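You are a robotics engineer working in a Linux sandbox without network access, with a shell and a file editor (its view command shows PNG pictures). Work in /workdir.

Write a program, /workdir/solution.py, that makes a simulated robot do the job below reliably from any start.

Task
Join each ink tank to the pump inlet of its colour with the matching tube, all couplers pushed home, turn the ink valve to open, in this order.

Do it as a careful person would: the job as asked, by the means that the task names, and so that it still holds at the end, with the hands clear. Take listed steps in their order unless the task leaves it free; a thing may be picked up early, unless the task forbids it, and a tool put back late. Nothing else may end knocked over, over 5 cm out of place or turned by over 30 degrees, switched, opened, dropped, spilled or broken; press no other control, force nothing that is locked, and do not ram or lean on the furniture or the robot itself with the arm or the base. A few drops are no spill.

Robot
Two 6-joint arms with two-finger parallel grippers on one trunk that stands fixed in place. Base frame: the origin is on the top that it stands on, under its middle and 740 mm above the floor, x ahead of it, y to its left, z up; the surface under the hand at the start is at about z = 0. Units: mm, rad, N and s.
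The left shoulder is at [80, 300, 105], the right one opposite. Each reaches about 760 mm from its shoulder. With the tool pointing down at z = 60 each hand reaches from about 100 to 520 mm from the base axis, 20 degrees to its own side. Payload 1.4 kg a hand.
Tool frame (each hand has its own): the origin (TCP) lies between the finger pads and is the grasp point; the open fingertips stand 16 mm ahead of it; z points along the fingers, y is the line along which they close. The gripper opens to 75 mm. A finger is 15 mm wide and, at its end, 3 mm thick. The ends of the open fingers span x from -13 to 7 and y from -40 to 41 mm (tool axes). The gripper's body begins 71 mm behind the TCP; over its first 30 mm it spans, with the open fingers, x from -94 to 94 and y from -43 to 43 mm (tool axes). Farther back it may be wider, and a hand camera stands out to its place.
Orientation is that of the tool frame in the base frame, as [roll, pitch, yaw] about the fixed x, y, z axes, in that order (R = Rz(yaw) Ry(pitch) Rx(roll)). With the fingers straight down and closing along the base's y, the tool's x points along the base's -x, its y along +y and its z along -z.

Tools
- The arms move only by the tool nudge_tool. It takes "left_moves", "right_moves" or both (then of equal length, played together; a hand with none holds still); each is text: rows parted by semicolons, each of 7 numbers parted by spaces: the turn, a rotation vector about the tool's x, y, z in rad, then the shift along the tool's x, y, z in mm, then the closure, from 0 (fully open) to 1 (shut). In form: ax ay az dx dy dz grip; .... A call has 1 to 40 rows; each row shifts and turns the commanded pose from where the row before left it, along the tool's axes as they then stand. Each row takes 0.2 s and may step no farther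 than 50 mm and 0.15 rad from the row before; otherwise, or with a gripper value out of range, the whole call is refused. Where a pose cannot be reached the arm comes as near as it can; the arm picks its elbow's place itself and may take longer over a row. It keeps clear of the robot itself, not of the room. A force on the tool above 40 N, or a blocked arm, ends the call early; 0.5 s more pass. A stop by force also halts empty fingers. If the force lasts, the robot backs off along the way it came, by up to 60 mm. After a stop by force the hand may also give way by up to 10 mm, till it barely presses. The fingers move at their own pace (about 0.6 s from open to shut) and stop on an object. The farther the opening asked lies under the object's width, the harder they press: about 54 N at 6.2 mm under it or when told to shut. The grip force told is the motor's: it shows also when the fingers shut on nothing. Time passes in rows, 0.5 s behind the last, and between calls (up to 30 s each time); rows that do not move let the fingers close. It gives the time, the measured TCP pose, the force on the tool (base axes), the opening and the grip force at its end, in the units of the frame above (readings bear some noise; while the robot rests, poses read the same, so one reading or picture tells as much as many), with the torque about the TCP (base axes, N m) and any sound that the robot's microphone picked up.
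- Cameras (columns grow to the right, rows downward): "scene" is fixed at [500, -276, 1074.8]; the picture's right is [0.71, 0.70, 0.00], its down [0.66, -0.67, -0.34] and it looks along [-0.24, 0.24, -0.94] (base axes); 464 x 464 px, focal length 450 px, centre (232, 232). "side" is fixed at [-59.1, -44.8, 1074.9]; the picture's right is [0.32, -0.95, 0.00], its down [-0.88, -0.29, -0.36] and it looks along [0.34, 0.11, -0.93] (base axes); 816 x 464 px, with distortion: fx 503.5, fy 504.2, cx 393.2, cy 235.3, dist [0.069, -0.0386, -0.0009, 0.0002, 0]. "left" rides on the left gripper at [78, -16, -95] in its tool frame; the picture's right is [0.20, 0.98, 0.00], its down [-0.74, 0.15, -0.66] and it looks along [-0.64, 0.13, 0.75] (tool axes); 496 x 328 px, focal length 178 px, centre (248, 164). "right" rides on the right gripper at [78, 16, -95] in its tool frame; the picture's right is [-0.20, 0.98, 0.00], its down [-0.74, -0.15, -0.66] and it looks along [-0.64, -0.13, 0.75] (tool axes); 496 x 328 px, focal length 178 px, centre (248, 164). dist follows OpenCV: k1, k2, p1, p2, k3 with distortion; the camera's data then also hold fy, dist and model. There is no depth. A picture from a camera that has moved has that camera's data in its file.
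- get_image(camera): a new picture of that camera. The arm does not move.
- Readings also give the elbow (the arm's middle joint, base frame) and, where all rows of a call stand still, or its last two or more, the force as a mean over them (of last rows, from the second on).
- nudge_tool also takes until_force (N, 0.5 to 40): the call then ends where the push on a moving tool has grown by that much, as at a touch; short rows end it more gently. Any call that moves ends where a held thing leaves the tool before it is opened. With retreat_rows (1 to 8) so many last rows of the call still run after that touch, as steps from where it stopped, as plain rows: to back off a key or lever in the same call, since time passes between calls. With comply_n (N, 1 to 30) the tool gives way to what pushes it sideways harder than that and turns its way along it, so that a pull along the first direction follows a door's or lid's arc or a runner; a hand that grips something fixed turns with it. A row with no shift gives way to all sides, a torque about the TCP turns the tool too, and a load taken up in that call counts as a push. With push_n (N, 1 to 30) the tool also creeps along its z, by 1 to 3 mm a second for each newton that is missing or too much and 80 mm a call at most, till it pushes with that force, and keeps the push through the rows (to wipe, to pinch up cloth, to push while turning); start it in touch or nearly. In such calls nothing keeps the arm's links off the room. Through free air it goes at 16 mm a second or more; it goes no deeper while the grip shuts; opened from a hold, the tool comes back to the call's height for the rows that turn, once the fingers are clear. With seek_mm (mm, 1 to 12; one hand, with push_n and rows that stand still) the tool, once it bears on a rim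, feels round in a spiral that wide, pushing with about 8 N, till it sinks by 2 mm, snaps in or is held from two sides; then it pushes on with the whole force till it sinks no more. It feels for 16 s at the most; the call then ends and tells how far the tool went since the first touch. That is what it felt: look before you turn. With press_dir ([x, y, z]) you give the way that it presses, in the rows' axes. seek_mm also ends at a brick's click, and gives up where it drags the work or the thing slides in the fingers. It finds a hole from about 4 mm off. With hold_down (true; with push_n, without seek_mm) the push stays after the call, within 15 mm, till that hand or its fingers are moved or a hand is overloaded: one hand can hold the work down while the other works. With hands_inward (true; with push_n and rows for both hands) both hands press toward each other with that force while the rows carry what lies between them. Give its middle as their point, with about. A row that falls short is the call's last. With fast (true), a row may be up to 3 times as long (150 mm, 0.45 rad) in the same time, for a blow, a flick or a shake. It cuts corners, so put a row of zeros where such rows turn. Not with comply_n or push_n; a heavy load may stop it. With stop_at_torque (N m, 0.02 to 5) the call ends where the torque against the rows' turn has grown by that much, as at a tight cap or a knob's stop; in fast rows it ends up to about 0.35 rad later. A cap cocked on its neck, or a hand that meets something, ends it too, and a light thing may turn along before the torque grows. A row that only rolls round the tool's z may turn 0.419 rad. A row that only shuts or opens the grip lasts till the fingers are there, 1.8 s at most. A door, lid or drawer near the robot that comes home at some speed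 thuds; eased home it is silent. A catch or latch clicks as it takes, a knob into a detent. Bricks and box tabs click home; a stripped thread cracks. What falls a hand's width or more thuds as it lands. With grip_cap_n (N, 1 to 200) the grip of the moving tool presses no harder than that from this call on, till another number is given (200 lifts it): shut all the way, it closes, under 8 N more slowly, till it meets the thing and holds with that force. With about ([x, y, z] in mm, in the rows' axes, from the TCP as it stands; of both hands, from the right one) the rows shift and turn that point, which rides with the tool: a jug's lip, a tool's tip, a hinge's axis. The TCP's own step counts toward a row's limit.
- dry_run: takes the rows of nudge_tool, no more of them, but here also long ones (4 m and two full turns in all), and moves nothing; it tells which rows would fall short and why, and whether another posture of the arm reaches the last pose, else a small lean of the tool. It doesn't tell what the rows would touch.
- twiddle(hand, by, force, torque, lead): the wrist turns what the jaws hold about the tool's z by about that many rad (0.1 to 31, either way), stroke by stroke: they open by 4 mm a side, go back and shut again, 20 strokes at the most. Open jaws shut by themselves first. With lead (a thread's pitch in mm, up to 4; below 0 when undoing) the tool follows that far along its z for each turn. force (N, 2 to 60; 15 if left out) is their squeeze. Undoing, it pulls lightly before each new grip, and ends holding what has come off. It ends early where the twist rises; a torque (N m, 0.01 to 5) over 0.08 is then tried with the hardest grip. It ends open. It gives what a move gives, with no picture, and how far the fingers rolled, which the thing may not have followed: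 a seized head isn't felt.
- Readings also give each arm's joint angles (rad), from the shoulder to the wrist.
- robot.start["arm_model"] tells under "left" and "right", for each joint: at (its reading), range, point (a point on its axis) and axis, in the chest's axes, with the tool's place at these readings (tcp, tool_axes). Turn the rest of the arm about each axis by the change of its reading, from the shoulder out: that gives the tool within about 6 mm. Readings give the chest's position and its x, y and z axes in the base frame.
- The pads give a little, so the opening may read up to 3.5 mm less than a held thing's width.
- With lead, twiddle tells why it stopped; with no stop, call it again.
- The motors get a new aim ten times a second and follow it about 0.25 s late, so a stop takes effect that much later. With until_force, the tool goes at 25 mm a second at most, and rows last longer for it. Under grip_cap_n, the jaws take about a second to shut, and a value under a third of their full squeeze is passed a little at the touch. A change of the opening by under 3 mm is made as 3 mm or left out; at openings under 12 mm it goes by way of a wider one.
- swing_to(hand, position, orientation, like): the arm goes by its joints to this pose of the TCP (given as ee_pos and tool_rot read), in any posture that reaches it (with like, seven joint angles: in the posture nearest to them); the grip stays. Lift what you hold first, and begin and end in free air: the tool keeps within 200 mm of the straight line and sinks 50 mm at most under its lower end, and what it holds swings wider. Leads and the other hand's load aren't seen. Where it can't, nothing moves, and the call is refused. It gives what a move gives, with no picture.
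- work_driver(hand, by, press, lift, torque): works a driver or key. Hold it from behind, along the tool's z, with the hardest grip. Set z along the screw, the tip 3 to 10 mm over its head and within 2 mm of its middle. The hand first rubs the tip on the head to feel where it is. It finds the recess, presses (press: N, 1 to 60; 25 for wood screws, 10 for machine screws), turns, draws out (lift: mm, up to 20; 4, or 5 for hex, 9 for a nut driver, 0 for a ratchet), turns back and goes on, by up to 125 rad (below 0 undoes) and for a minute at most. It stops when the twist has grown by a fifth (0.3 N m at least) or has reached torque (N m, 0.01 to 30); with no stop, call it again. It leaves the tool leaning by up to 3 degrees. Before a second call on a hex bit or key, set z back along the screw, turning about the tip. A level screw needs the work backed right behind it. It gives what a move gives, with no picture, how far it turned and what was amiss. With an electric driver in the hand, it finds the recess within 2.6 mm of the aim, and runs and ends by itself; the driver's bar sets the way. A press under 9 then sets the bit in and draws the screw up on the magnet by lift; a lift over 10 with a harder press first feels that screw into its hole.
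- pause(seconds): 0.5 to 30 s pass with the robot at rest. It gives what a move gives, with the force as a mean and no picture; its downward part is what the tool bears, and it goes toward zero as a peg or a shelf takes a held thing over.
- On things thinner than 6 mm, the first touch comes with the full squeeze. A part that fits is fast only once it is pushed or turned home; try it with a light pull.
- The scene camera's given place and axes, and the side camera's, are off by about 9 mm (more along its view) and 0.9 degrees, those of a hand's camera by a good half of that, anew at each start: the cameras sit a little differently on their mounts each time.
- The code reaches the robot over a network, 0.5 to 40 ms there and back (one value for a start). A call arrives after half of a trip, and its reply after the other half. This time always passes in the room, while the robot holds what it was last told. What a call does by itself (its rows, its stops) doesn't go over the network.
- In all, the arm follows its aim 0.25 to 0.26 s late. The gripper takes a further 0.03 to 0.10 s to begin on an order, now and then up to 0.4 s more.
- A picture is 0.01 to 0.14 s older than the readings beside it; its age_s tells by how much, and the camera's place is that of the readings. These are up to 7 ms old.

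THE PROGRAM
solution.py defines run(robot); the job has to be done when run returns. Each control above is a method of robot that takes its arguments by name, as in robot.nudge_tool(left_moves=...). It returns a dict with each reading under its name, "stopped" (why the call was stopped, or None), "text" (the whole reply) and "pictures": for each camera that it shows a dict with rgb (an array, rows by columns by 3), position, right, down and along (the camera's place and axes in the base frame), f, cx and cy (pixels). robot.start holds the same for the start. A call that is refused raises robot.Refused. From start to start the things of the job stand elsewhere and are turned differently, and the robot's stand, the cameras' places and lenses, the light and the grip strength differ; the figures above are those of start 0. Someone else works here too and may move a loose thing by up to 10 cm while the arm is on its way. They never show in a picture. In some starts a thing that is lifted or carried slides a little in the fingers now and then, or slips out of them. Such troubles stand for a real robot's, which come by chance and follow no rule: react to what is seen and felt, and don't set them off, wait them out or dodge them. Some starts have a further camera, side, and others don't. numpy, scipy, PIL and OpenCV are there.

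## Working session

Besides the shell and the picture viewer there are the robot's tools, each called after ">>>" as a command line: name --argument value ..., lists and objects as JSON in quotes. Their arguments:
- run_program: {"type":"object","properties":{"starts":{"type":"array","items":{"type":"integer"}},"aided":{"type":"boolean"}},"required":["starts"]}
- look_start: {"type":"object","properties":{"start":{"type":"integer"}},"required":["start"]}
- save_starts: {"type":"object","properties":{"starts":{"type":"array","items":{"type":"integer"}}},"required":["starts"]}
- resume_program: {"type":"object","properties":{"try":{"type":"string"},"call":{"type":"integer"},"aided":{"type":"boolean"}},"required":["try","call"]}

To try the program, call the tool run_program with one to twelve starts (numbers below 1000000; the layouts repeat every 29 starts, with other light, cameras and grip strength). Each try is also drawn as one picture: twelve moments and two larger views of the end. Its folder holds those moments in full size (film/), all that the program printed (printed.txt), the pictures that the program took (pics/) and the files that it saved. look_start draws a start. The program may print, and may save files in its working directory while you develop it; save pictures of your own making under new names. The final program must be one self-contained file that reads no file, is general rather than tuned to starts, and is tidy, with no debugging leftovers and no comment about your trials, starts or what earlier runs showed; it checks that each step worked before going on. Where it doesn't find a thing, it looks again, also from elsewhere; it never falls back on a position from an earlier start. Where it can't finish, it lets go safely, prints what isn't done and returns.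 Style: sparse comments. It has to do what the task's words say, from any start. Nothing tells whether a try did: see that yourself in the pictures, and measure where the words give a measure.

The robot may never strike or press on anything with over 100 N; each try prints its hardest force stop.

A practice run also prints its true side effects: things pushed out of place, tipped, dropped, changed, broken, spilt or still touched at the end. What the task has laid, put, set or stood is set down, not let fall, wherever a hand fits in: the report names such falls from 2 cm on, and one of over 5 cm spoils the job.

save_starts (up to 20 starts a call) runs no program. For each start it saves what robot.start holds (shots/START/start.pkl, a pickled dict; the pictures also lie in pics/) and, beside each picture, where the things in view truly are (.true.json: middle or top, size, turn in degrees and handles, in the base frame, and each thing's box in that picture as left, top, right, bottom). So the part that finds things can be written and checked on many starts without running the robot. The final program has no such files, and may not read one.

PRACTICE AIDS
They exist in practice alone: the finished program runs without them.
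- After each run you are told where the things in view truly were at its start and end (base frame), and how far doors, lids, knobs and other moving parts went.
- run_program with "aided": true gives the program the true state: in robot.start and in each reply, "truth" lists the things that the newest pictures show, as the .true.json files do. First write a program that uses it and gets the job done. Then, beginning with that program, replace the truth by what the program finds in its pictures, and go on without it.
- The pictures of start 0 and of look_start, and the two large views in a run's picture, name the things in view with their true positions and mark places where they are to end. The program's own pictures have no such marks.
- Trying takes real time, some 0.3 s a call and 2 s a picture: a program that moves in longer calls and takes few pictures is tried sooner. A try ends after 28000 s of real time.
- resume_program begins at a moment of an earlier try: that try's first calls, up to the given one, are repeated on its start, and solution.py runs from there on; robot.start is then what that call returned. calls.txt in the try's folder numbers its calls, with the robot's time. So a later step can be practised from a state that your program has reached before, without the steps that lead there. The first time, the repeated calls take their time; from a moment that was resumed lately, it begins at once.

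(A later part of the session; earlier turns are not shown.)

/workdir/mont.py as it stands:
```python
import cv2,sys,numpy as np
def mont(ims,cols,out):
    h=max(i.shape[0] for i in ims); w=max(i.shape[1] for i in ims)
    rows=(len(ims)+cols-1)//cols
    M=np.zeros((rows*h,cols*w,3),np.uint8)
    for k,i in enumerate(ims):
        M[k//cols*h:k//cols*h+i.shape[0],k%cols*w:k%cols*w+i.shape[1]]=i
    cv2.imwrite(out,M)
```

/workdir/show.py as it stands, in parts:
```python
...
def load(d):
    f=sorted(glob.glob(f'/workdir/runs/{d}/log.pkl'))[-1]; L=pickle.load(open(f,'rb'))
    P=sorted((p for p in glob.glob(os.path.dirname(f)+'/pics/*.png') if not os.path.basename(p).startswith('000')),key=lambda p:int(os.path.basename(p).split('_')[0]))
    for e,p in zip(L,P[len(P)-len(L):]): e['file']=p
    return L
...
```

```bash
cd /workdir; grep -v "push\|  at \|refit\|option" runs/032_start4/out.txt | cut -c1-160 | head -120
```

```text
[597] STEP plug right magenta [-152.2  215.1    8.8] yaw 52 pit 1.4 q 3.60 to 180.0 [0.7 0. ] magenta [-75.   20.    7.5] yaw -40 pit 0.0 q 0.00 None t 791.1
[599]   pre 45 magenta [-153.4  214.6   12.8] yaw 54 pit 12.2 q 4.43 [ 1.9 -2.3  1.6]
[601]   pre 20 magenta [-153.   214.7   11.8] yaw 54 pit 12.2 q 5.34 [ 2.1 -1.7  2.4]
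[605]   light 14.3 7.9 [-0.6 -1.1  3.4 -0.6  0.2  0.2]
[607]   flat 14.3 6.1 [-0.6 -2.   0.9 -0.7  0.6  0.1]
[609]   closed 13.4 magenta [-4.5  0.8 17.9] yaw -180 pit 41.4 q 0.00
[612]   held magenta [-4.5  0.  17.9] yaw -180 pit 41.4 q 0.00 -> magenta [-8.  -0.2 16.7] yaw 180 pit 26.5 q 0.92 13.4
[616] TROUBLE the hand would touch a tank
[627] STEP plug right magenta [-146.4  211.6    8.2] yaw 52 pit 1.4 q 4.03 to 180.0 [0.5 0. ] magenta [-75.   20.    7.5] yaw -40 pit 0.0 q 0.00 REST magenta [-
[629]   pre 45 magenta [-147.8  211.6   12.9] yaw 56 pit 15.8 q 4.99 [-3.5  1.3  1.4]
[631]   pre 20 magenta [-147.3  211.4   12.2] yaw 56 pit 15.8 q 5.92 [-2.9  0.6  3. ]
[634]   light 14.3 4.4 [-1.5 -3.3  2.5 -0.8  0.2 -0. ]
[636]   flat 14.3 5.0 [-0.1 -4.5  0.8 -1.1  0.2 -0.2]
[638]   closed 13.7 magenta [-7.   2.8 17.2] yaw 180 pit 25.0 q 0.00
[646]   light 14.3 6.8 [-0.3 -0.8  2.7 -0.2  0.5  0.2]
[648]   flat 14.3 6.8 [-1.4 -1.4  0.6 -0.5  0.5  0.3]
[650]   closed 13.4 magenta [-4.5 -0.1 17.6] yaw -179 pit 41.8 q 0.00
[653]   held magenta [-4.5 -0.  17.6] yaw -180 pit 41.8 q 0.00 -> magenta [-6.  -0.3 14.4] yaw -180 pit 24.5 q 0.85 13.4
[657] TROUBLE the hand would touch a tank
[679] STEP shift left magenta [-161.   205.4    8.6] yaw 58 pit 1.4 q 3.59 to False [0.5 3.1] magenta [-165.   140.     7.5] yaw 73 pit 0.0 q 0.00 None t 905.8
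[681]   pre 45 magenta [-160.5  206.     7.7] yaw 62 pit 13.5 q 4.21 [ 2.4 -2.4  2.3]
[683]   pre 20 magenta [-161.7  205.1   10.9] yaw 62 pit 13.7 q 4.99 [ 0.2 -2.5  1.8]
[687]   light 14.3 5.0 [ 1.9 -1.   5.9 -0.1 -0.   0. ]
[689]   flat 14.3 5.6 [ 1.5  1.7  1.9  0.8 -0.3  0.4]
[691]   closed 13.4 magenta [ 1.9 -1.  13.9] yaw 1 pit -25.0 q 0.00
[718] STEP plug right magenta [-162.2  136.9   11.8] yaw 54 pit 10.0 q 3.57 to 180.0 [0.5 0. ] magenta [-75.   20.    7.5] yaw -40 pit 0.0 q 0.00 REST magenta [
[720]   pre 45 magenta [-162.   136.7   10.2] yaw 57 pit 17.4 q 4.52 [-1.3  1.5  2.6]
[722]   pre 20 magenta [-162.   136.7   10.3] yaw 57 pit 17.6 q 5.43 [-1.7  0.7  2.2]
[725]   light 14.6 3.0 [-1.5 -0.9  4.  -0.2  0.3  0.1]
[727]   flat 14.6 3.1 [-3.1 -0.1  1.7 -0.3  0.6  0.1]
[729]   closed 13.4 magenta [-4.8 -1.  17.2] yaw -180 pit 25.5 q 0.00
[730]    STOP stopped in row 5 (right hand): the held thing left the tool; the commanded pose is now the measured one False [-169.3  127.2   81.4]
[732] TROUBLE the right arm was stopped: stopped in row 5 (right hand): the held thing left the tool; the commanded pose is now the measured one
[753]   berth -80 309.8780487804878
[754] STEP drag left magenta [-166.5  127.     3. ] yaw 70 pit 0.0 q 0.00 to False [0.1 3.1] magenta [-200.   87.    3.] yaw 70 pit 0.0 q 0.00 None t 996.2
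[756]   pre 45 magenta [-166.   126.9    3. ] yaw 67 pit 0.0 q 0.83 [-3.1 -0.8  0.4]
[758]   pre 20 magenta [-166.   126.9    3. ] yaw 67 pit 0.0 q 0.86 [-1.9 -0.2  0.6]
[761]   pinched 3.6 6.4
[763]   dragged 3.6 6.3
[788] STEP shift left magenta [-174.8  131.8    7.7] yaw 53 pit 0.4 q 4.75 to False [0.5 3.1] magenta [-145.    80.     7.5] yaw 79 pit 0.0 q 0.00 None t 1030.1
[790]   pre 45 magenta [-175.8  131.3    9.9] yaw 53 pit 0.5 q 5.61 [-1.  -0.2  3.3]
[792]   pre 20 magenta [-175.6  131.4    9.3] yaw 52 pit 0.4 q 6.46 [-0.2 -0.2  3. ]
[795]   light 14.6 3.0 [-0.7  0.1  4.9 -0.1  0.3 -0. ]
[797]   flat 14.6 3.6 [-0.5  2.5  2.4  0.3  0.3  0. ]
[799]   closed 13.7 magenta [ 3.4  2.  13.2] yaw 0 pit -25.7 q 0.00
[826] STEP plug right magenta [-138.4   89.6    7.5] yaw 43 pit 0.0 q 5.76 to 180.0 [0.5 0. ] magenta [-75.   20.    7.5] yaw -40 pit 0.0 q 0.00 REST magenta [-
[828]   pre 45 magenta [-138.5   89.6    7.4] yaw 42 pit -0.0 q 6.65 [0.8 1.5 3.2]
[830]   pre 20 magenta [-138.4   89.6    7.4] yaw 42 pit -0.0 q 7.54 [-2.1 -0.4  0.8]
[833]   light 14.3 7.7 [-0.4 -1.9  2.3 -0.4  0.1  0. ]
[835]   flat 14.3 7.7 [-2.4 -4.4 -0.1 -1.   0.6 -0. ]
[837]   closed 13.7 magenta [-8.   2.1 17. ] yaw 180 pit 24.9 q 0.00
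[846]   light 14.3 6.6 [-3.6 -2.6 -0.4 -0.5  0.7 -0. ]
[848]   flat 14.3 6.7 [-4.  -2.7 -2.2 -0.4  1.  -0.1]
[850]   closed 13.4 magenta [-8.4 -0.8 17.8] yaw 180 pit 41.6 q 0.00
[853]   held magenta [-8.4 -0.  17.8] yaw 180 pit 41.6 q 0.00 -> magenta [-8.6 -0.4 17.8] yaw -180 pit 40.4 q 0.92 13.4
[857]    touch [ 0.  -0.5] [-2.3 -0.6] [0.  1.7 0.6]
[860]     seen [ 8.7 -0.1  0.3]
[951] STEP plug right black [-164.8  -56.5    7.5] yaw 88 pit 0.0 q 4.61 to 240.0 [0.7 0. ] black [-75.   40.    7.5] yaw -41 pit 0.0 q 0.00 None t 1242.9
[953]   pre 45 black [-165.8  -56.4    7.5] yaw 88 pit -0.1 q 5.52 [0.2 0.3 1.3]
[955]   pre 20 black [-165.9  -56.3    7.5] yaw 88 pit 0.0 q 6.29 [-0.5  0.2 -0.1]
[957]   closed 13.4 black [-4.6 -0.2 15.8] yaw 180 pit 42.1 q 6.29
[960]   held black [-4.6 -0.  15.8] yaw 180 pit 42.1 q 0.00 -> black [-5.3  0.  17.1] yaw -180 pit 42.6 q 0.62 13.4
[964]    touch [ 0.  -0.5] [0.  2.7] [0.5 1.3 0.4]
[967]     seen [ 5.6  0.6 -0.1]
[1065] Traceback (most recent call last):
  File "solution.py", line 2067, in run
    try: (globals().get('experiment') or run_real)(Proxy(robot))
         ~~~~~~~~~~~~~~~~~~~~~~~~~~~~~~~~~~~~~~~~~^^^^^^^^^^^^^^
  File "solution.py", line 2085, in experiment
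    exp(job,[a for a in job.arms if a.name==STATE['arm']][0],held)
    ~~~^^^^^^^^^^^^^^^^^^^^^^^^^^^^^^^^^^^^^^^^^^^^^^^^^^^^^^^^^^^
  File "solution.py", line 2090, in exp
    job.join_tubes()
    ~~~~~~~~~~~~~~^^
  File "solution.py", line 1954, in join_tubes
    raise Trouble(f"these tubes are not joined: {missing}" if missing else "a coupler may not be home")
<run_path>.Trouble: these tubes are not joined: black

[1065] END 883 cpu 52 MB 324
```

```bash
cd /workdir && sed -n '/^\[951\]/,$p' runs/032_start4/out.txt | cut -c1-200 | head -40; cat pl.py | head -40; ls runs/032_start4/film | head -20
```

```text
[951] STEP plug right black [-164.8  -56.5    7.5] yaw 88 pit 0.0 q 4.61 to 240.0 [0.7 0. ] black [-75.   40.    7.5] yaw -41 pit 0.0 q 0.00 None t 1242.9
[953]    refit black [-165.6  -54.1    6.3] yaw 88 pit -0.2 q 0.91
[953]   pre 45 black [-165.8  -56.4    7.5] yaw 88 pit -0.1 q 5.52 [0.2 0.3 1.3]
[955]    refit black [-165.6  -54.3    6.8] yaw 87 pit -0.2 q 0.78
[955]   pre 20 black [-165.9  -56.3    7.5] yaw 88 pit 0.0 q 6.29 [-0.5  0.2 -0.1]
[956]   at [-0.3  0.4  0.3  0.   0.2 -0.1] [-0.3, -0.5, -0.2]
[957]   closed 13.4 black [-4.6 -0.2 15.8] yaw 180 pit 42.1 q 6.29
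[960]   held black [-4.6 -0.  15.8] yaw 180 pit 42.1 q 0.00 -> black [-5.3  0.  17.1] yaw -180 pit 42.6 q 0.62 13.4
[964]    touch [ 0.  -0.5] [0.  2.7] [0.5 1.3 0.4]
[965]     push 5 [ 3.9 -0.8  0.7] [-2.9  1.8  0.3 -0.   0.  -0.1] 
[966]     push 11 [ 8.9 -2.6  0.5] [-9.5  3.1  1.3 -0.1  0.  -0.1] 
[967]     seen [ 5.6  0.6 -0.1]
[968]     push 16 [11.  -3.9 -0.6] [-15.1   1.1   4.4  -0.    0.   -0.1] 
[969]     push 20 [16.  -5.2 -0.9] [-19.3   1.3   6.8  -0.    0.1  -0.1] SNAP
[970]     push 12 [14.8 -3.5  0. ] [-12.6  -1.7   1.3   0.1   0.    0.1] SNAP
[971]     push 0 [11.3  0.1  0.2] [ 1.1  2.9  1.4 -0.   0.1 -0.1] SNAP
[1065]  option black [-43.5 -47.3   7.8] yaw 106 pit 0.2 q 1.16 to 100.0 cost -972 pin 2 []
[1065] Traceback (most recent call last):
  File "solution.py", line 2067, in run
    try: (globals().get('experiment') or run_real)(Proxy(robot))
         ~~~~~~~~~~~~~~~~~~~~~~~~~~~~~~~~~~~~~~~~~^^^^^^^^^^^^^^
  File "solution.py", line 2085, in experiment
    exp(job,[a for a in job.arms if a.name==STATE['arm']][0],held)
    ~~~^^^^^^^^^^^^^^^^^^^^^^^^^^^^^^^^^^^^^^^^^^^^^^^^^^^^^^^^^^^
  File "solution.py", line 2090, in exp
    job.join_tubes()
    ~~~~~~~~~~~~~~^^
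  File "solution.py", line 1954, in join_tubes
    raise Trouble(f"these tubes are not joined: {missing}" if missing else "a coupler may not be home")
<run_path>.Trouble: these tubes are not joined: black

[1065] END 883 cpu 52 MB 324
from tr import *
import show
def go(run,a,b,verbose=False):
    L=load(run); V=[e for e in L if a<e['n']<=b and e['opening']>70]; j=job_from(L,V)
    t=time.process_time(); P=Planner(j.arms,j.panel,j.views,j.history,0); t1=time.process_time()
    if verbose: show.note=print
    st=next(P.steps(j.unjoined()),None)
    print(run,b,len(V),'scene %.1f plan %.1f'%(t1-t,time.process_time()-t1), st and (st.kind,st.arm.name,cs(st.part),st.socket,st.grasp[:2],cs(st.spot),st.rest and 'REST '+cs(st.rest)))
    return plan(as_plan(P,st),f'{run} {b}')
if __name__=='__main__':
    mont([go(*a) for a in eval(sys.argv[1])],3,'v/a.png')
00_766s.png
01_807s.png
02_851s.png
03_896s.png
04_944s.png
05_996s.png
06_1107s.png
07_1166s.png
08_1228s.png
09_1294s.png
10_1362s.png
11_1384s.png
```

View /workdir/runs/032_start4/film.png

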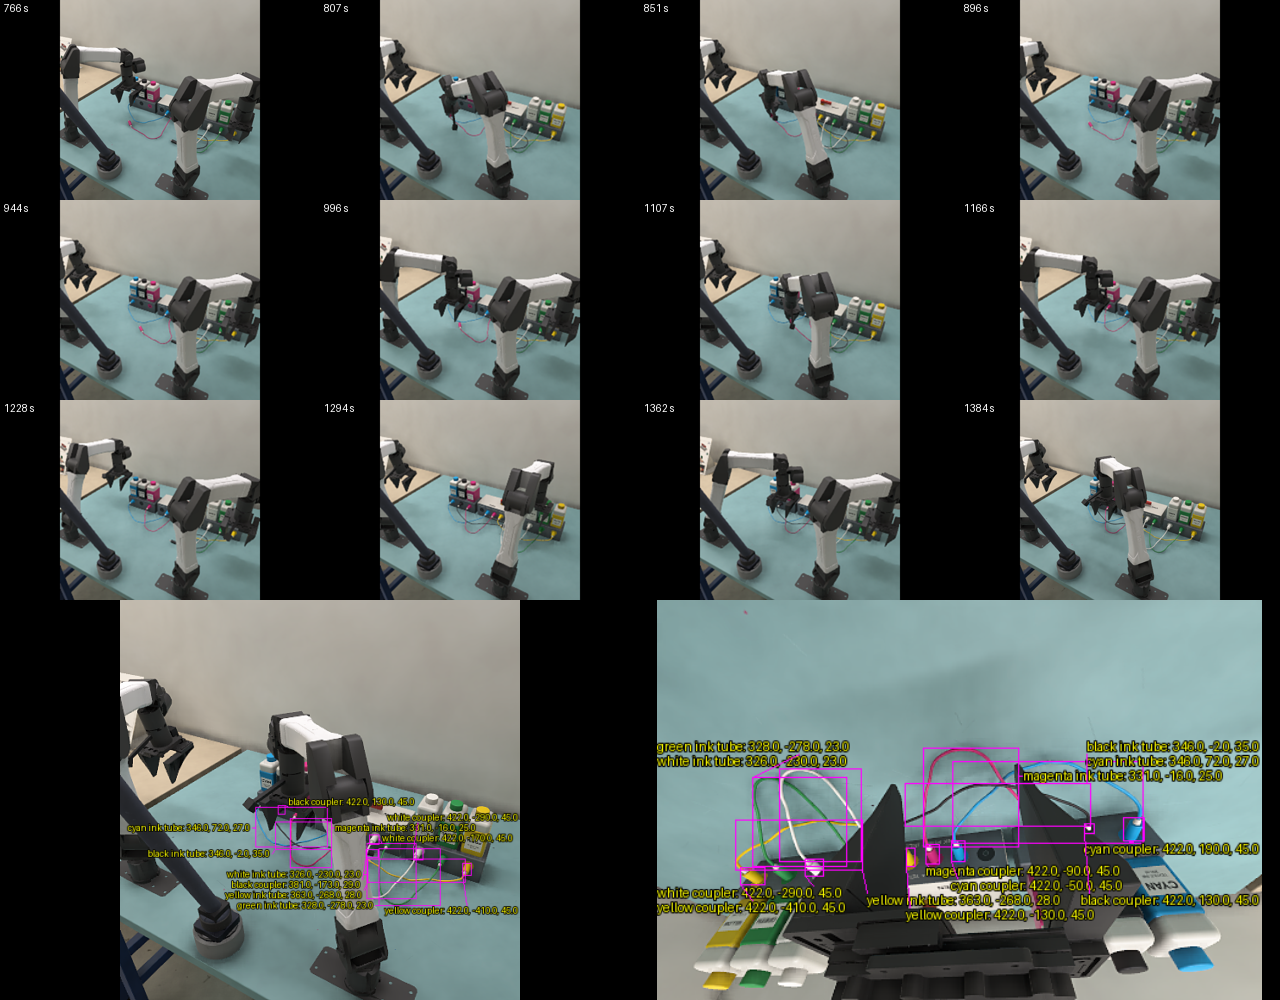

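```bash
cd /workdir && cat tr.py | head -40; grep -n "def plan\b\|def plan(\|def as_plan\|def planned" -A14 show.py dev.py | head -70; python3 - <<'EOF'
from tr import *
L=load('032_start4')
print([(e['n'],e.get('arm'),int(e.get('opening',0))) for e in L if e['n']>860 and 'opening' in e])
EOF
```

```text
from mock import *
COL=dict(black=(0,0,0),cyan=(255,200,0),magenta=(255,0,255),yellow=(0,220,255),white=(255,255,255),green=(0,160,0))
cc=lambda c:(c.colour,c.centre,c.axis)
def as_plan(p,step=None):
    return dict(tubes=[(t.colour,t.line,[cc(e) for e in t.ends],len(t.plugged),len(t.loose)) for t in p.scene.tubes],daring=p.daring,step=step and (step.kind,step.arm.name,cc(step.part),cc(step.rest or step.spot),step.socket),feet=p.feet)
def plan(P,title='',k=0.6):
    W,H=int(1100*k),int(440*k)
    im=np.full((H,W,3),175,np.uint8); f=lambda p:(int((550-p[1])*k),int((25-p[0])*k)); g=lambda p:(int((550-p[1])*k),int(H-3-p[2]*k))
    cv2.line(im,f((0,333)),f((0,-333)),(60,60,60),1); cv2.line(im,(0,H-1),(W,H-1),(0,0,0),1); cv2.line(im,(0,0),(0,H),(0,0,0),1)
    for ft in P['feet']: cv2.circle(im,f(ft),int(40*k),(90,90,90),-1)
    for c,line,ends,npl,nl in P['tubes']:
        cv2.polylines(im,[np.array([f(q) for q in line])],False,COL[c],max(2,int(4*k)),cv2.LINE_AA); cv2.polylines(im,[np.array([g(q) for q in line])],False,COL[c],1)
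        for i,e in enumerate(ends):
            e=Coupler(*e)
            if i>=npl+nl: cv2.circle(im,f(e.centre),6,COL[c],1); continue
            cv2.line(im,f(e.at(-9)),f(e.at(9)),COL[c],int(13*k)); cv2.line(im,f(e.at(14)),f(e.at(25)),(90,90,90),2)
    st=P['step']
    if st:
        for e,col in ((st[2],(0,0,255)),(st[3],(255,0,0))):
            e=Coupler(*e); cv2.arrowedLine(im,f(e.at(-14)),f(e.at(25)),col,1,tipLength=.3)
        title+=f" {st[0]} {st[1]} {st[2][0]} {SOCKET_Y[st[4]] if st[4] is not None else ''}"
    cv2.putText(im,title+f" d{P['daring']}",(3,11),0,.42,(0,0,200),1)
    return im
if __name__=='__main__':
    L=pickle.load(open(f'runs/{sys.argv[1]}/log.pkl','rb')); a,b=(eval(sys.argv[2]) if len(sys.argv)>2 else (0,1e9))
    ims=[plan(p,str(e['n'])) for e in L for p in e.get('plans',[]) if a<=e['n']<=b]
    mont(ims,3,'v/a.png')
dev.py:21:def planned(p, step):
dev.py-22-    cc = lambda c: (c.colour, c.centre, c.axis)
dev.py-23-    LOG[-1].setdefault('plans', []).append(dict(tubes=[(t.colour, t.line, [cc(e) for e in t.ends], len(t.plugged), len(t.loose)) for t in p.scene.tubes], daring=p.daring,
dev.py-24-        step=step and (step.kind, step.arm.name, cc(step.part), cc(step.rest or step.spot), step.socket), feet=p.feet))
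dev.py-25-def mark(c): LOG[-1]['marks'].append((c.colour, c.centre, c.axis, c.quality))
dev.py-26-def dump():
dev.py-27-    for v in list(ALIVE): flush(v)
dev.py-28-    pickle.dump(LOG, open('log.pkl', 'wb'))
dev.py-29-class Cap(BaseException): pass
dev.py-30-T0 = time.time(); CAP_REAL = 4200
dev.py-31-class Proxy:
dev.py-32-    def __init__(self, r): self.r = r; self.start = r.start; self.Refused = r.Refused
dev.py-33-    def __getattr__(self, k):
dev.py-34-        f = getattr(self.r, k)
dev.py-35-        def g(**kw):
[(868, 'right', 75), (870, 'right', 75), (872, 'right', 75), (874, 'right', 75), (876, 'right', 75), (879, 'left', 74), (881, 'left', 74), (883, 'left', 74), (885, 'left', 74), (887, 'left', 74), (889, 'left', 74), (891, 'left', 74), (893, 'left', 74), (895, 'left', 74), (897, 'left', 74), (900, 'right', 75), (902, 'right', 75), (904, 'right', 75), (906, 'right', 75), (908, 'right', 75), (910, 'right', 75), (912, 'right', 75), (914, 'right', 75), (916, 'right', 75), (918, 'right', 75), (921, 'left', 74), (923, 'left', 74), (925, 'left', 74), (927, 'left', 74), (929, 'left', 74), (931, 'left', 74), (933, 'left', 74), (935, 'left', 74), (937, 'left', 74), (939, 'left', 74), (942, 'right', 75), (944, 'right', 75), (946, 'right', 75), (948, 'right', 75), (950, 'right', 75), (953, 'right', 26), (955, 'right', 26), (960, 'right', 13), (962, 'right', 13), (967, 'right', 13), (975, 'right', 75), (977, 'right', 75), (979, 'right', 75), (981, 'right', 75), (983, 'right', 75), (985, 'right', 75), (987, 'right', 75), (989, 'right', 75), (991, 'right', 75), (994, 'left', 74), (996, 'left', 74), (998, 'left', 74), (1000, 'left', 74), (1002, 'left', 74), (1004, 'left', 74), (1006, 'left', 74), (1008, 'left', 74), (1010, 'left', 74), (1012, 'left', 74), (1015, 'right', 75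), (1017, 'right', 75), (1019, 'right', 75), (1021, 'right', 75), (1023, 'right', 75), (1025, 'right', 75), (1027, 'right', 75), (1029, 'right', 75), (1031, 'right', 75), (1033, 'right', 75), (1036, 'left', 74), (1038, 'left', 74), (1040, 'left', 74), (1042, 'left', 74), (1044, 'left', 74), (1046, 'left', 74), (1048, 'left', 74), (1050, 'left', 74), (1052, 'left', 74), (1054, 'left', 74), (1057, 'right', 75), (1059, 'right', 75), (1061, 'right', 75), (1063, 'right', 75), (1065, 'right', 75)]
```

```bash
cd /workdir && python3 tr.py 032_start4 "(820,1100)"; cp v/a.png v/b.png; python3 show.py 032_start4 "[946,950,979,983,987,991]" None 1
```

```text
(no output)
```

View /workdir/v/b.png

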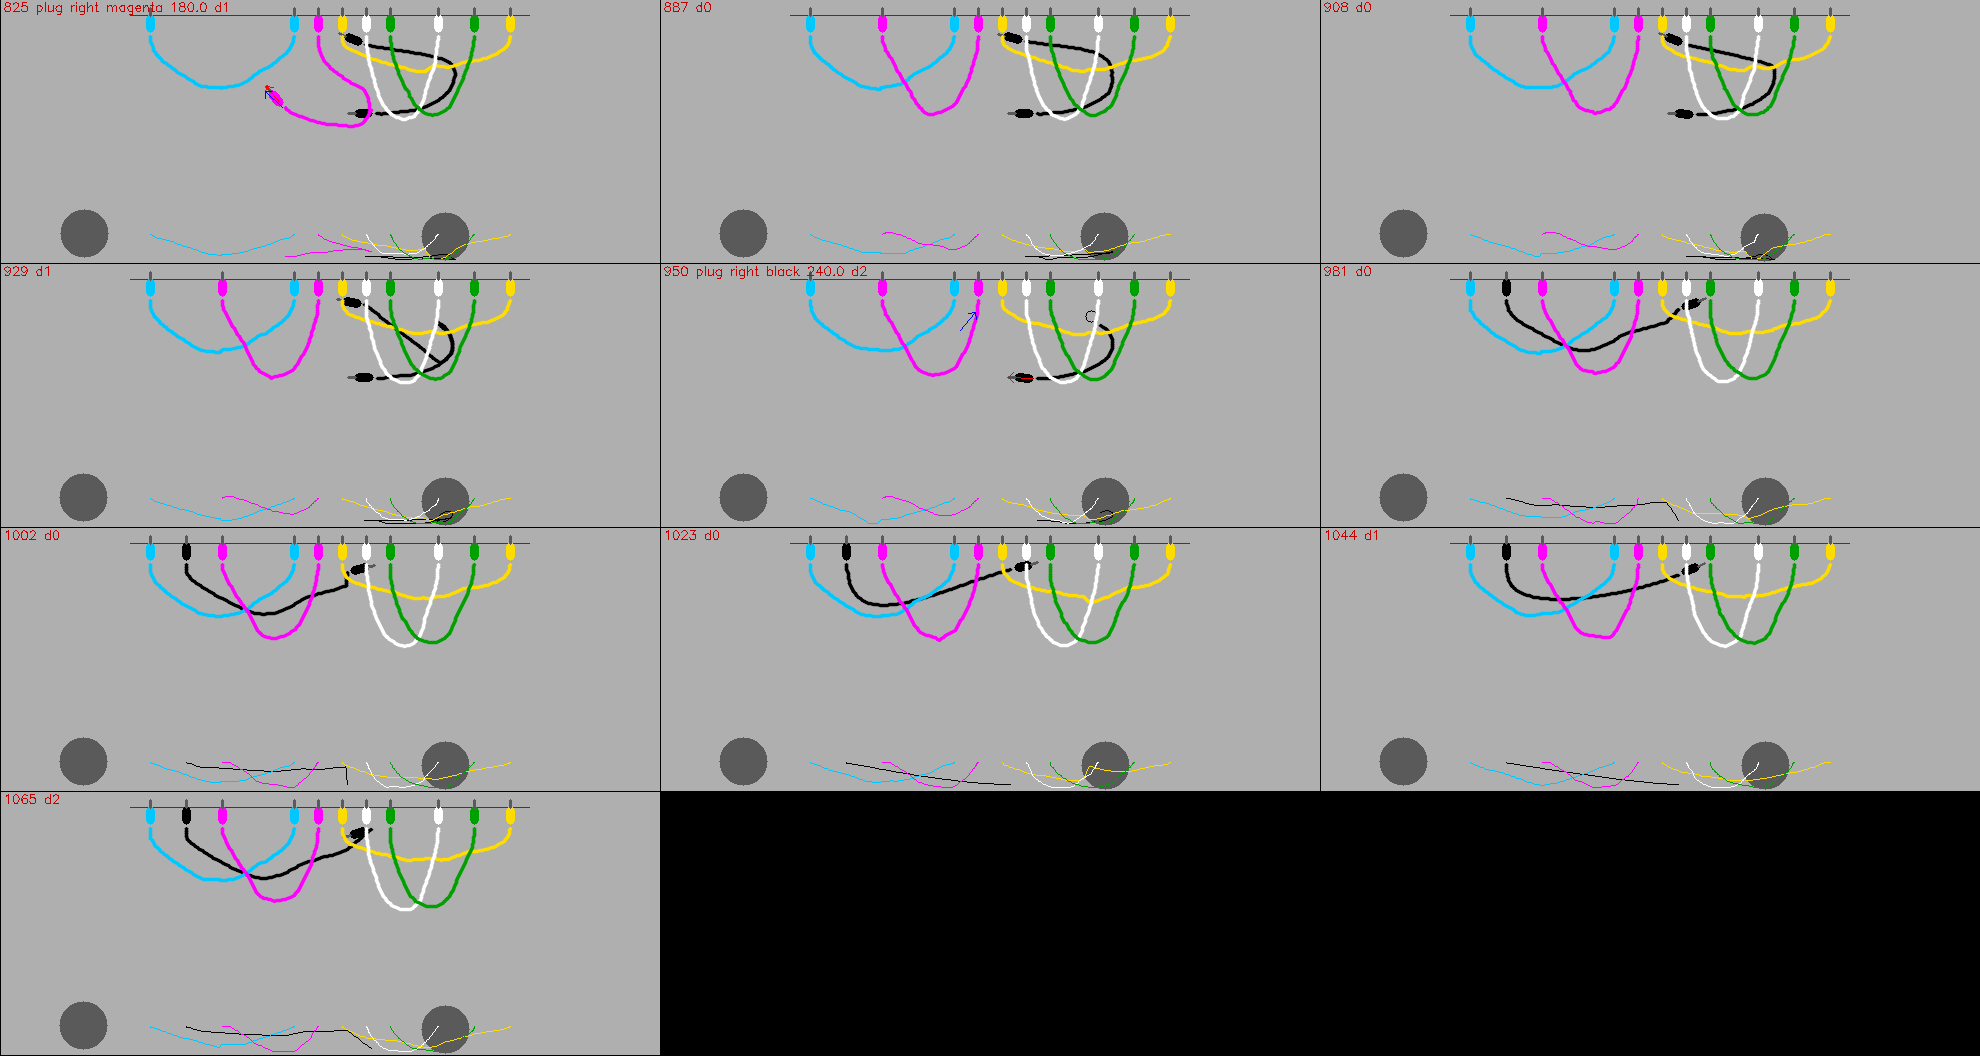

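View /workdir/v/a.png

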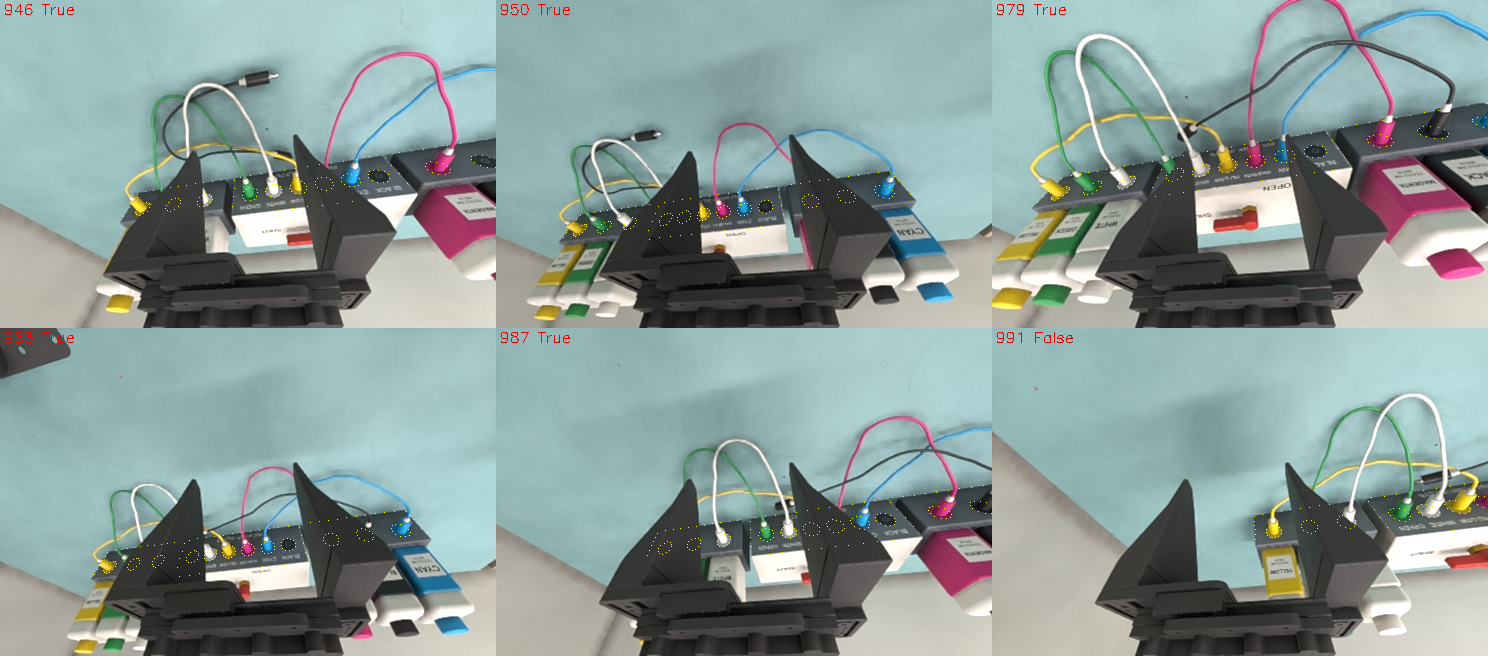

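```bash
cd /workdir && python3 tr.py 030_start4 "(0,600)"; grep "STEP\|option\|berth" runs/030_start4/out.txt | cut -c1-150 | head -60; sed -n 250,268p src/e_job.py; sed -n '/^class Tube/,$p' src/c_coupler.py
```

```text
[46]  option black [-61.3 -29.6   7.4] yaw 1 pit -0.0 q 4.54 to 240.0 cost 631 pin 0 ['cyan', 'white']
[46]  option black [-60.  -93.6   7.1] yaw 0 pit 0.5 q 5.53 to 100.0 cost 763 pin 0 ['cyan', 'white']
[46]  option cyan [-134.6  201.9    7.7] yaw -10 pit 0.6 q 2.64 to 300.0 cost 580 pin 0 ['magenta', 'white']
[46]  option cyan [-142.7  138.6    7.5] yaw -8 pit -0.4 q 1.90 to 60.0 cost 624 pin 0 ['magenta', 'white']
[46]  option magenta [-133.1  340.6    7.6] yaw 8 pit -0.2 q 4.38 to 180.0 cost 734 pin 0 ['cyan', 'white']
[46]  option magenta [-123.7  277.5    7.6] yaw 8 pit -0.1 q 4.60 to 20.0 cost 602 pin 0 ['cyan', 'white']
[46]  option yellow [-133.3  -55.1    7.5] yaw 8 pit -0.5 q 5.30 to -20.0 cost 392 pin 0 ['black']
[46]  option yellow [-124.3 -118.5    7.6] yaw 8 pit -0.0 q 4.48 to -300.0 cost 398 pin 0 ['black']
[46]  option white [-53.4  89.1   7.7] yaw 6 pit -0.1 q 4.25 to -60.0 cost 798 pin 0 ['black', 'yellow']
[46]  option white [-46.5  25.    7.5] yaw 7 pit -0.4 q 4.26 to -180.0 cost 658 pin 0 ['black', 'yellow']
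[46]  option green [ -89.5 -311.4    7.6] yaw -26 pit -0.0 q 3.40 to -100.0 cost 658 pin 0 ['black', 'yellow']
[46]  option green [-117.6 -368.6    7.6] yaw -26 pit -0.1 q 2.25 to -240.0 cost 796 pin 0 ['black', 'yellow']
[46]   berth -104 197.1951219512195
[48] STEP drag left black [-213.   -42.2    3. ] yaw 35 pit 0.0 q 0.00 to False [0.6 3.1] black [-320.   117.8    3. ] yaw 1 pit 0.0 q 0.00 None t 43.
[80]  option black [-201.7   30.     7.5] yaw -45 pit -0.1 q 3.20 to 240.0 cost 664 pin 0 ['cyan', 'white']
[80]  option black [-215.7  -28.5    7.6] yaw -40 pit 0.0 q 3.43 to 100.0 cost 792 pin 0 ['cyan', 'white']
[80]  option cyan [-134.7  201.9    7.7] yaw -10 pit 0.4 q 2.83 to 300.0 cost 548 pin 0 ['magenta', 'white']
[80]  option cyan [-143.7  138.5    7.6] yaw -9 pit -0.1 q 1.94 to 60.0 cost 592 pin 0 ['magenta', 'white']
[80]  option magenta [-133.2  340.7    7.6] yaw 8 pit -0.4 q 3.97 to 180.0 cost 664 pin 0 ['cyan', 'white']
[80]  option magenta [-123.8  277.6    7.6] yaw 8 pit -0.2 q 4.29 to 20.0 cost 532 pin 0 ['cyan', 'white']
[80]  option yellow [-187.6    3.     7.5] yaw 15 pit -0.3 q 2.59 to -20.0 cost 170 pin 0 []
[80]  option yellow [-125.6 -118.2    7.6] yaw 4 pit -0.2 q 4.99 to -300.0 cost 177 pin 0 []
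[80]  option white [-53.4  89.6   7.4] yaw -1 pit -0.3 q 3.32 to -60.0 cost 577 pin 0 ['yellow']
[80]  option white [-58.9  27.1   7.7] yaw -6 pit -0.7 q 4.61 to -180.0 cost 437 pin 0 ['yellow']
[80]  option green [ -89.4 -311.1    7.6] yaw -26 pit -0.2 q 3.50 to -100.0 cost 437 pin 0 ['yellow']
[80]  option green [-117.4 -368.1    7.6] yaw -26 pit 0.1 q 2.29 to -240.0 cost 575 pin 0 ['yellow']
[81] STEP plug right yellow [-125.6 -118.2    7.6] yaw 4 pit -0.2 q 4.99 to -300.0 [0.7 0. ] yellow [-187.6 -100.     7.5] yaw 80 pit 0.0 q 0.00 None 
[113]  option yellow [-206.6  -63.9    7.6] yaw 94 pit 0.1 q 3.25 to -20.0 cost -995 pin 0 []
[114] STEP plug right yellow [-206.6  -63.9    7.6] yaw 94 pit 0.1 q 3.25 to -20.0 [0.6 0. ] yellow [ -75.  -220.     7.5] yaw -41 pit 0.0 q 0.00 None
[156]  option black [-189.8   31.     7.3] yaw 8 pit 0.4 q 3.45 to 240.0 cost 840 pin 0 ['cyan', 'white']
[156]  option cyan [-134.7  202.     7.7] yaw -8 pit -0.5 q 2.79 to 300.0 cost 570 pin 0 ['magenta', 'white']
[156]  option cyan [-143.6  138.4    7.6] yaw -9 pit -0.1 q 2.09 to 60.0 cost 614 pin 0 ['magenta', 'white']
[156]  option magenta [-132.7  340.4    7.8] yaw 8 pit -0.1 q 4.08 to 180.0 cost 751 pin 0 ['cyan', 'white']
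[156]  option magenta [-123.9  277.5    7.6] yaw 8 pit -0.4 q 4.17 to 20.0 cost 620 pin 0 ['cyan', 'white']
[156]  option white [-53.1  89.4   7.8] yaw -2 pit -0.5 q 3.30 to -60.0 cost 642 pin 0 ['black']
[156]  option white [-58.6  26.4   7.5] yaw -5 pit -0.5 q 4.17 to -180.0 cost 402 pin 0 ['black']
[156]  option green [ -89.7 -311.2    7.7] yaw -26 pit -0.0 q 3.67 to -100.0 cost 253 pin 0 []
[156]  option green [-118.  -368.3    7.7] yaw -27 pit 0.0 q 2.34 to -240.0 cost 473 pin 0 []
[158] STEP plug right green [ -89.7 -311.2    7.7] yaw -26 pit -0.0 q 3.67 to -100.0 [0.7 0. ] green [-118.  -300.     7.5] yaw -54 pit 0.0 q 0.00 Non
[193]  option green [-144.2 -289.5    7.6] yaw -72 pit 0.0 q 4.30 to -240.0 cost -1000 pin 0 []
[194] STEP plug right green [-144.2 -289.5    7.6] yaw -72 pit 0.0 q 4.30 to -240.0 [0.7 0. ] green [ -75.  -100.     7.5] yaw 39 pit 0.0 q 0.00 None 
[256]  option green [-141.1 -288.     7.6] yaw -71 pit -0.0 q 4.34 to -240.0 cost -990 pin 0 []
[257] STEP plug right green [-141.1 -288.     7.6] yaw -71 pit -0.0 q 4.34 to -240.0 [0.7 0. ] green [ -75.  -100.     7.5] yaw 39 pit 0.0 q 0.00 None
[301]  option black [-189.6   31.     7.3] yaw 8 pit 0.3 q 3.22 to 240.0 cost 642 pin 0 ['cyan', 'white']
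[301]  option cyan [-134.5  202.4    7.5] yaw -9 pit -0.1 q 2.27 to 300.0 cost 554 pin 0 ['magenta', 'white']
[301]  option cyan [-143.2  138.7    7.6] yaw -8 pit -0.2 q 1.93 to 60.0 cost 598 pin 0 ['magenta', 'white']
[301]  option magenta [-133.2  340.7    7.7] yaw 8 pit -0.3 q 3.98 to 180.0 cost 736 pin 0 ['cyan', 'white']
[301]  option magenta [-123.8  277.6    7.7] yaw 9 pit -0.3 q 4.54 to 20.0 cost 605 pin 0 ['cyan', 'white']
[301]  option white [-53.8  89.1   7.9] yaw -2 pit 0.4 q 3.86 to -60.0 cost 424 pin 0 []
[301]  option white [-59.4  26.8   7.4] yaw -5 pit -0.0 q 4.65 to -180.0 cost 184 pin 0 []
[303] STEP plug right white [-59.4  26.8   7.4] yaw -5 pit -0.0 q 4.65 to -180.0 [0.5 0. ] white [-75.   20.    7.5] yaw 41 pit 0.0 q 0.00 REST white 
[342]  option white [-88.1  53.8   7.8] yaw 51 pit -0.0 q 3.86 to -60.0 cost -1000 pin 0 []
[343] STEP plug right white [-88.1  53.8   7.8] yaw 51 pit -0.0 q 3.86 to -60.0 [0.6 0. ] white [ -75.  -180.     7.5] yaw -39 pit 0.0 q 0.00 None t 4
[386]  option cyan [-134.6  201.9    7.8] yaw -10 pit 0.6 q 2.83 to 300.0 cost 327 pin 0 ['magenta']
[386]  option cyan [-143.5  138.5    7.6] yaw -10 pit -0.4 q 2.53 to 60.0 cost 370 pin 0 ['magenta']
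[386]  option magenta [-132.7  340.5    7.8] yaw 8 pit -0.0 q 4.17 to 180.0 cost 509 pin 0 ['cyan']
[386]  option magenta [-123.7  277.5    7.7] yaw 8 pit -0.2 q 4.43 to 20.0 cost 377 pin 0 ['cyan']
[386]   berth -14 36.21951219512195
[387] STEP drag left magenta [-180.9  268.8    3. ] yaw -172 pit -0.0 q 0.00 to False [0.1 3.1] magenta [-220.   268.8    3. ] yaw -176 pit 0.0 q 0.00
[419]  option cyan [-134.4  202.4    7.5] yaw -9 pit -0.1 q 2.29 to 300.0 cost 132 pin 0 []
        angles = wrapped(np.arctan2(pulls[:, 1], pulls[:, 0]) - np.arctan2(lead[1], lead[0]))
        turns = angles - 2 * np.arctan(np.tan(angles / 2) * np.exp(-lengths / np.linalg.norm(lead)))
        middle = abs(piece.station - TUBE_LENGTH / 2) / 2 if len(trailing) == 2 else 25
        costs, turned = lengths / 12 + 30 * abs(turns) + middle, rot(np.outer(turns, Z))
        for end in trailing:
            outcomes = Coupler(end.colour, goals + turned @ (end.centre - piece.centre), turned @ end.axis)
            costs += self.unease(outcomes, arches, skip) - self.unease(end, arches, skip)
        for places in (goals, goals - pulls / 3, goals - 2 * pulls / 3, goals - turned @ lead / 2):
            costs += 10 * self.scene.crowding(Coupler(piece.colour, places, turned @ piece.axis), skip)
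        good = (lengths > 35) & (abs(angles) < 1.4) & (flat_gaps(goals, self.feet).min(1) > 175)
        good &= ~self.scene.fenced(piece, goals)
        for anchor in tube.plugged:
            good &= flat_gaps(goals, anchor.at(TAIL_END))[:, 0] < 0.88 * piece.station
        return [(costs[k], piece, Coupler(piece.colour, goals[k], turned[k] @ piece.axis)) for k in np.flatnonzero(good)]

    def drags(self, tube, arches, worst=np.inf):
        """Ways to pull a tube's loose couplers clear of these arches, best first."""
        holds = {piece: self.holds(TUBE_GRASPS, piece, self.scene.near(piece, 45)) for piece in tube.pieces()}
        rated = [berth for piece in holds if holds[piece] for berth in self.berths(tube, piece, arches)]
class Tube:
    """A tube's two couplers, plugged ones first, and its line from one to the other. An unseen coupler is guessed."""

    def __init__(self, views, plugged, loose):
        self.plugged, self.loose, self.ends = plugged, loose, plugged + loose
        self.colour = self.ends[0].colour
        runs = [trace(views, end, TUBE_LENGTH / len(self.ends)) for end in self.ends]
        if len(runs) == 2:
            short, long = np.argsort([len(run) for run in runs])
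            if len(runs[short]) + 3 < len(runs[long]):
                runs[long] = trace(views, self.ends[long], TUBE_LENGTH - STRIDE * (len(runs[short]) + 1))
            line, length = np.r_[runs[0], bridge(self.ends, runs), runs[1][::-1]], TUBE_LENGTH
        else:
            line, length, way = runs[0], STRIDE * (len(runs[0]) - 1), last_way(self.ends[0], runs[0])
            self.ends.append(Coupler(self.colour, line[-1] * [1, 1, 0] - TAIL_END * way + BODY_R * Z, way))
        self.stations = np.linspace(0, length, int(length / 4) + 1)
        self.line = resampled(line, len(self.stations))
        self.ends[1].station = TUBE_LENGTH

    def pieces(self):
        """Short lengths of the tube that lie on or near the table."""
        for k in range(5, len(self.line) - 5, 4):
            if self.line[k, 2] < 22:
                piece = Coupler(self.colour, self.line[k], unit((self.line[k + 2] - self.line[k - 2]) * [1, 1, 0]))
                piece.centre, piece.station = np.r_[piece.centre[:2], max(TUBE_R, piece.centre[2] - 6)], self.stations[k]
                yield piece


class Scene:
    """The tubes as a set of views shows them, and as balls that are in the hand's way."""

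    def __init__(self, views, panel):
        self.tubes, balls = [], [np.zeros((0, 7))]
        for number, colour in enumerate(COLOURS):
            plugged = [seated(colour, i) for i in panel.sockets(colour) if i in panel.plugged]
            loose = find_couplers(views, colour)[:2 - len(plugged)] if len(plugged) < 2 else []
            if plugged + loose:
                tube = Tube(views, plugged, loose)
                self.tubes.append(tube)
                parts = [(end.at(np.arange(-9.0, 10, 4.5)), BODY_R, end.station) for end in tube.ends]
                for points, *facts in parts + [(tube.line, TUBE_R, tube.stations)]:
                    balls.append(np.column_stack([points, *np.broadcast_arrays(*facts, number, len(plugged), points[:, 0])[:4]]))
        balls = np.vstack(balls)
        self.points, (self.radii, self.stations, self.numbers, self.anchors) = balls[:, :3], balls[:, 3:].T

    def near(self, part, reach=np.inf):
        """Marks the balls of a coupler's or piece's own tube, up to so far along it."""
        return (self.numbers == COLOURS.index(part.colour)) & (abs(self.stations - part.station) < reach)

    def obstruction(self, tool, skip):
        """How far above this pose the hand, coming down, would be held up by what is not skipped."""
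        hand = carry(tool, HAND)
        hand = hand[hand[:, 2] < 75]
        near = ~skip & np.all((self.points > hand.min(0) - 9) & (self.points < hand.max(0) + 9) | (Z > 0), 1)
        points, radii = self.points[near], self.radii[near, None]
        rise = np.sqrt(np.clip((radii + 1) ** 2 - flat_gaps(points, hand) ** 2, 0, radii ** 2))
        return np.max((points[:, 2:] + rise - hand[:, 2])[rise > 0], initial=0)

    def pinning(self, coupler):
        """2 if lifting the coupler may hook a plugged tube, 1 if it would lift some other tube, else 0."""
        others = ~self.near(coupler)
        close = others & (flat_gaps(self.points, coupler.at(np.arange(-30.0, 29, 4))).min(1) < 12)
        return 2 if self.anchors[close].any() else int((self.points[close, 2] > 9).any())

    def fenced(self, piece, goals):
        """Which of the straight ways from a piece to these goals cross another tube that is plugged."""
        fence = np.r_[self.points[~self.near(piece) & (self.anchors > 0)], [1e4 * X]]
        gaps = [flat_gaps(places, fence).min(1) for places in np.linspace(piece.centre + 0 * goals, goals, 25)]
        return np.min(gaps, 0) < np.clip(gaps[0] - 1, 8, 14)

    def crowding(self, coupler, skip):
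        """About the number of tubes that pass close by or over a coupler, or each of an array of them."""
        marks = coupler.at(np.array([-22.0, -8, 6]))
        gaps = flat_gaps(marks, self.points[~skip]).reshape(*marks.shape[:-1], (~skip).sum()).min(0)
        return np.exp(-(gaps / 24) ** 2).sum(-1) / 10
```

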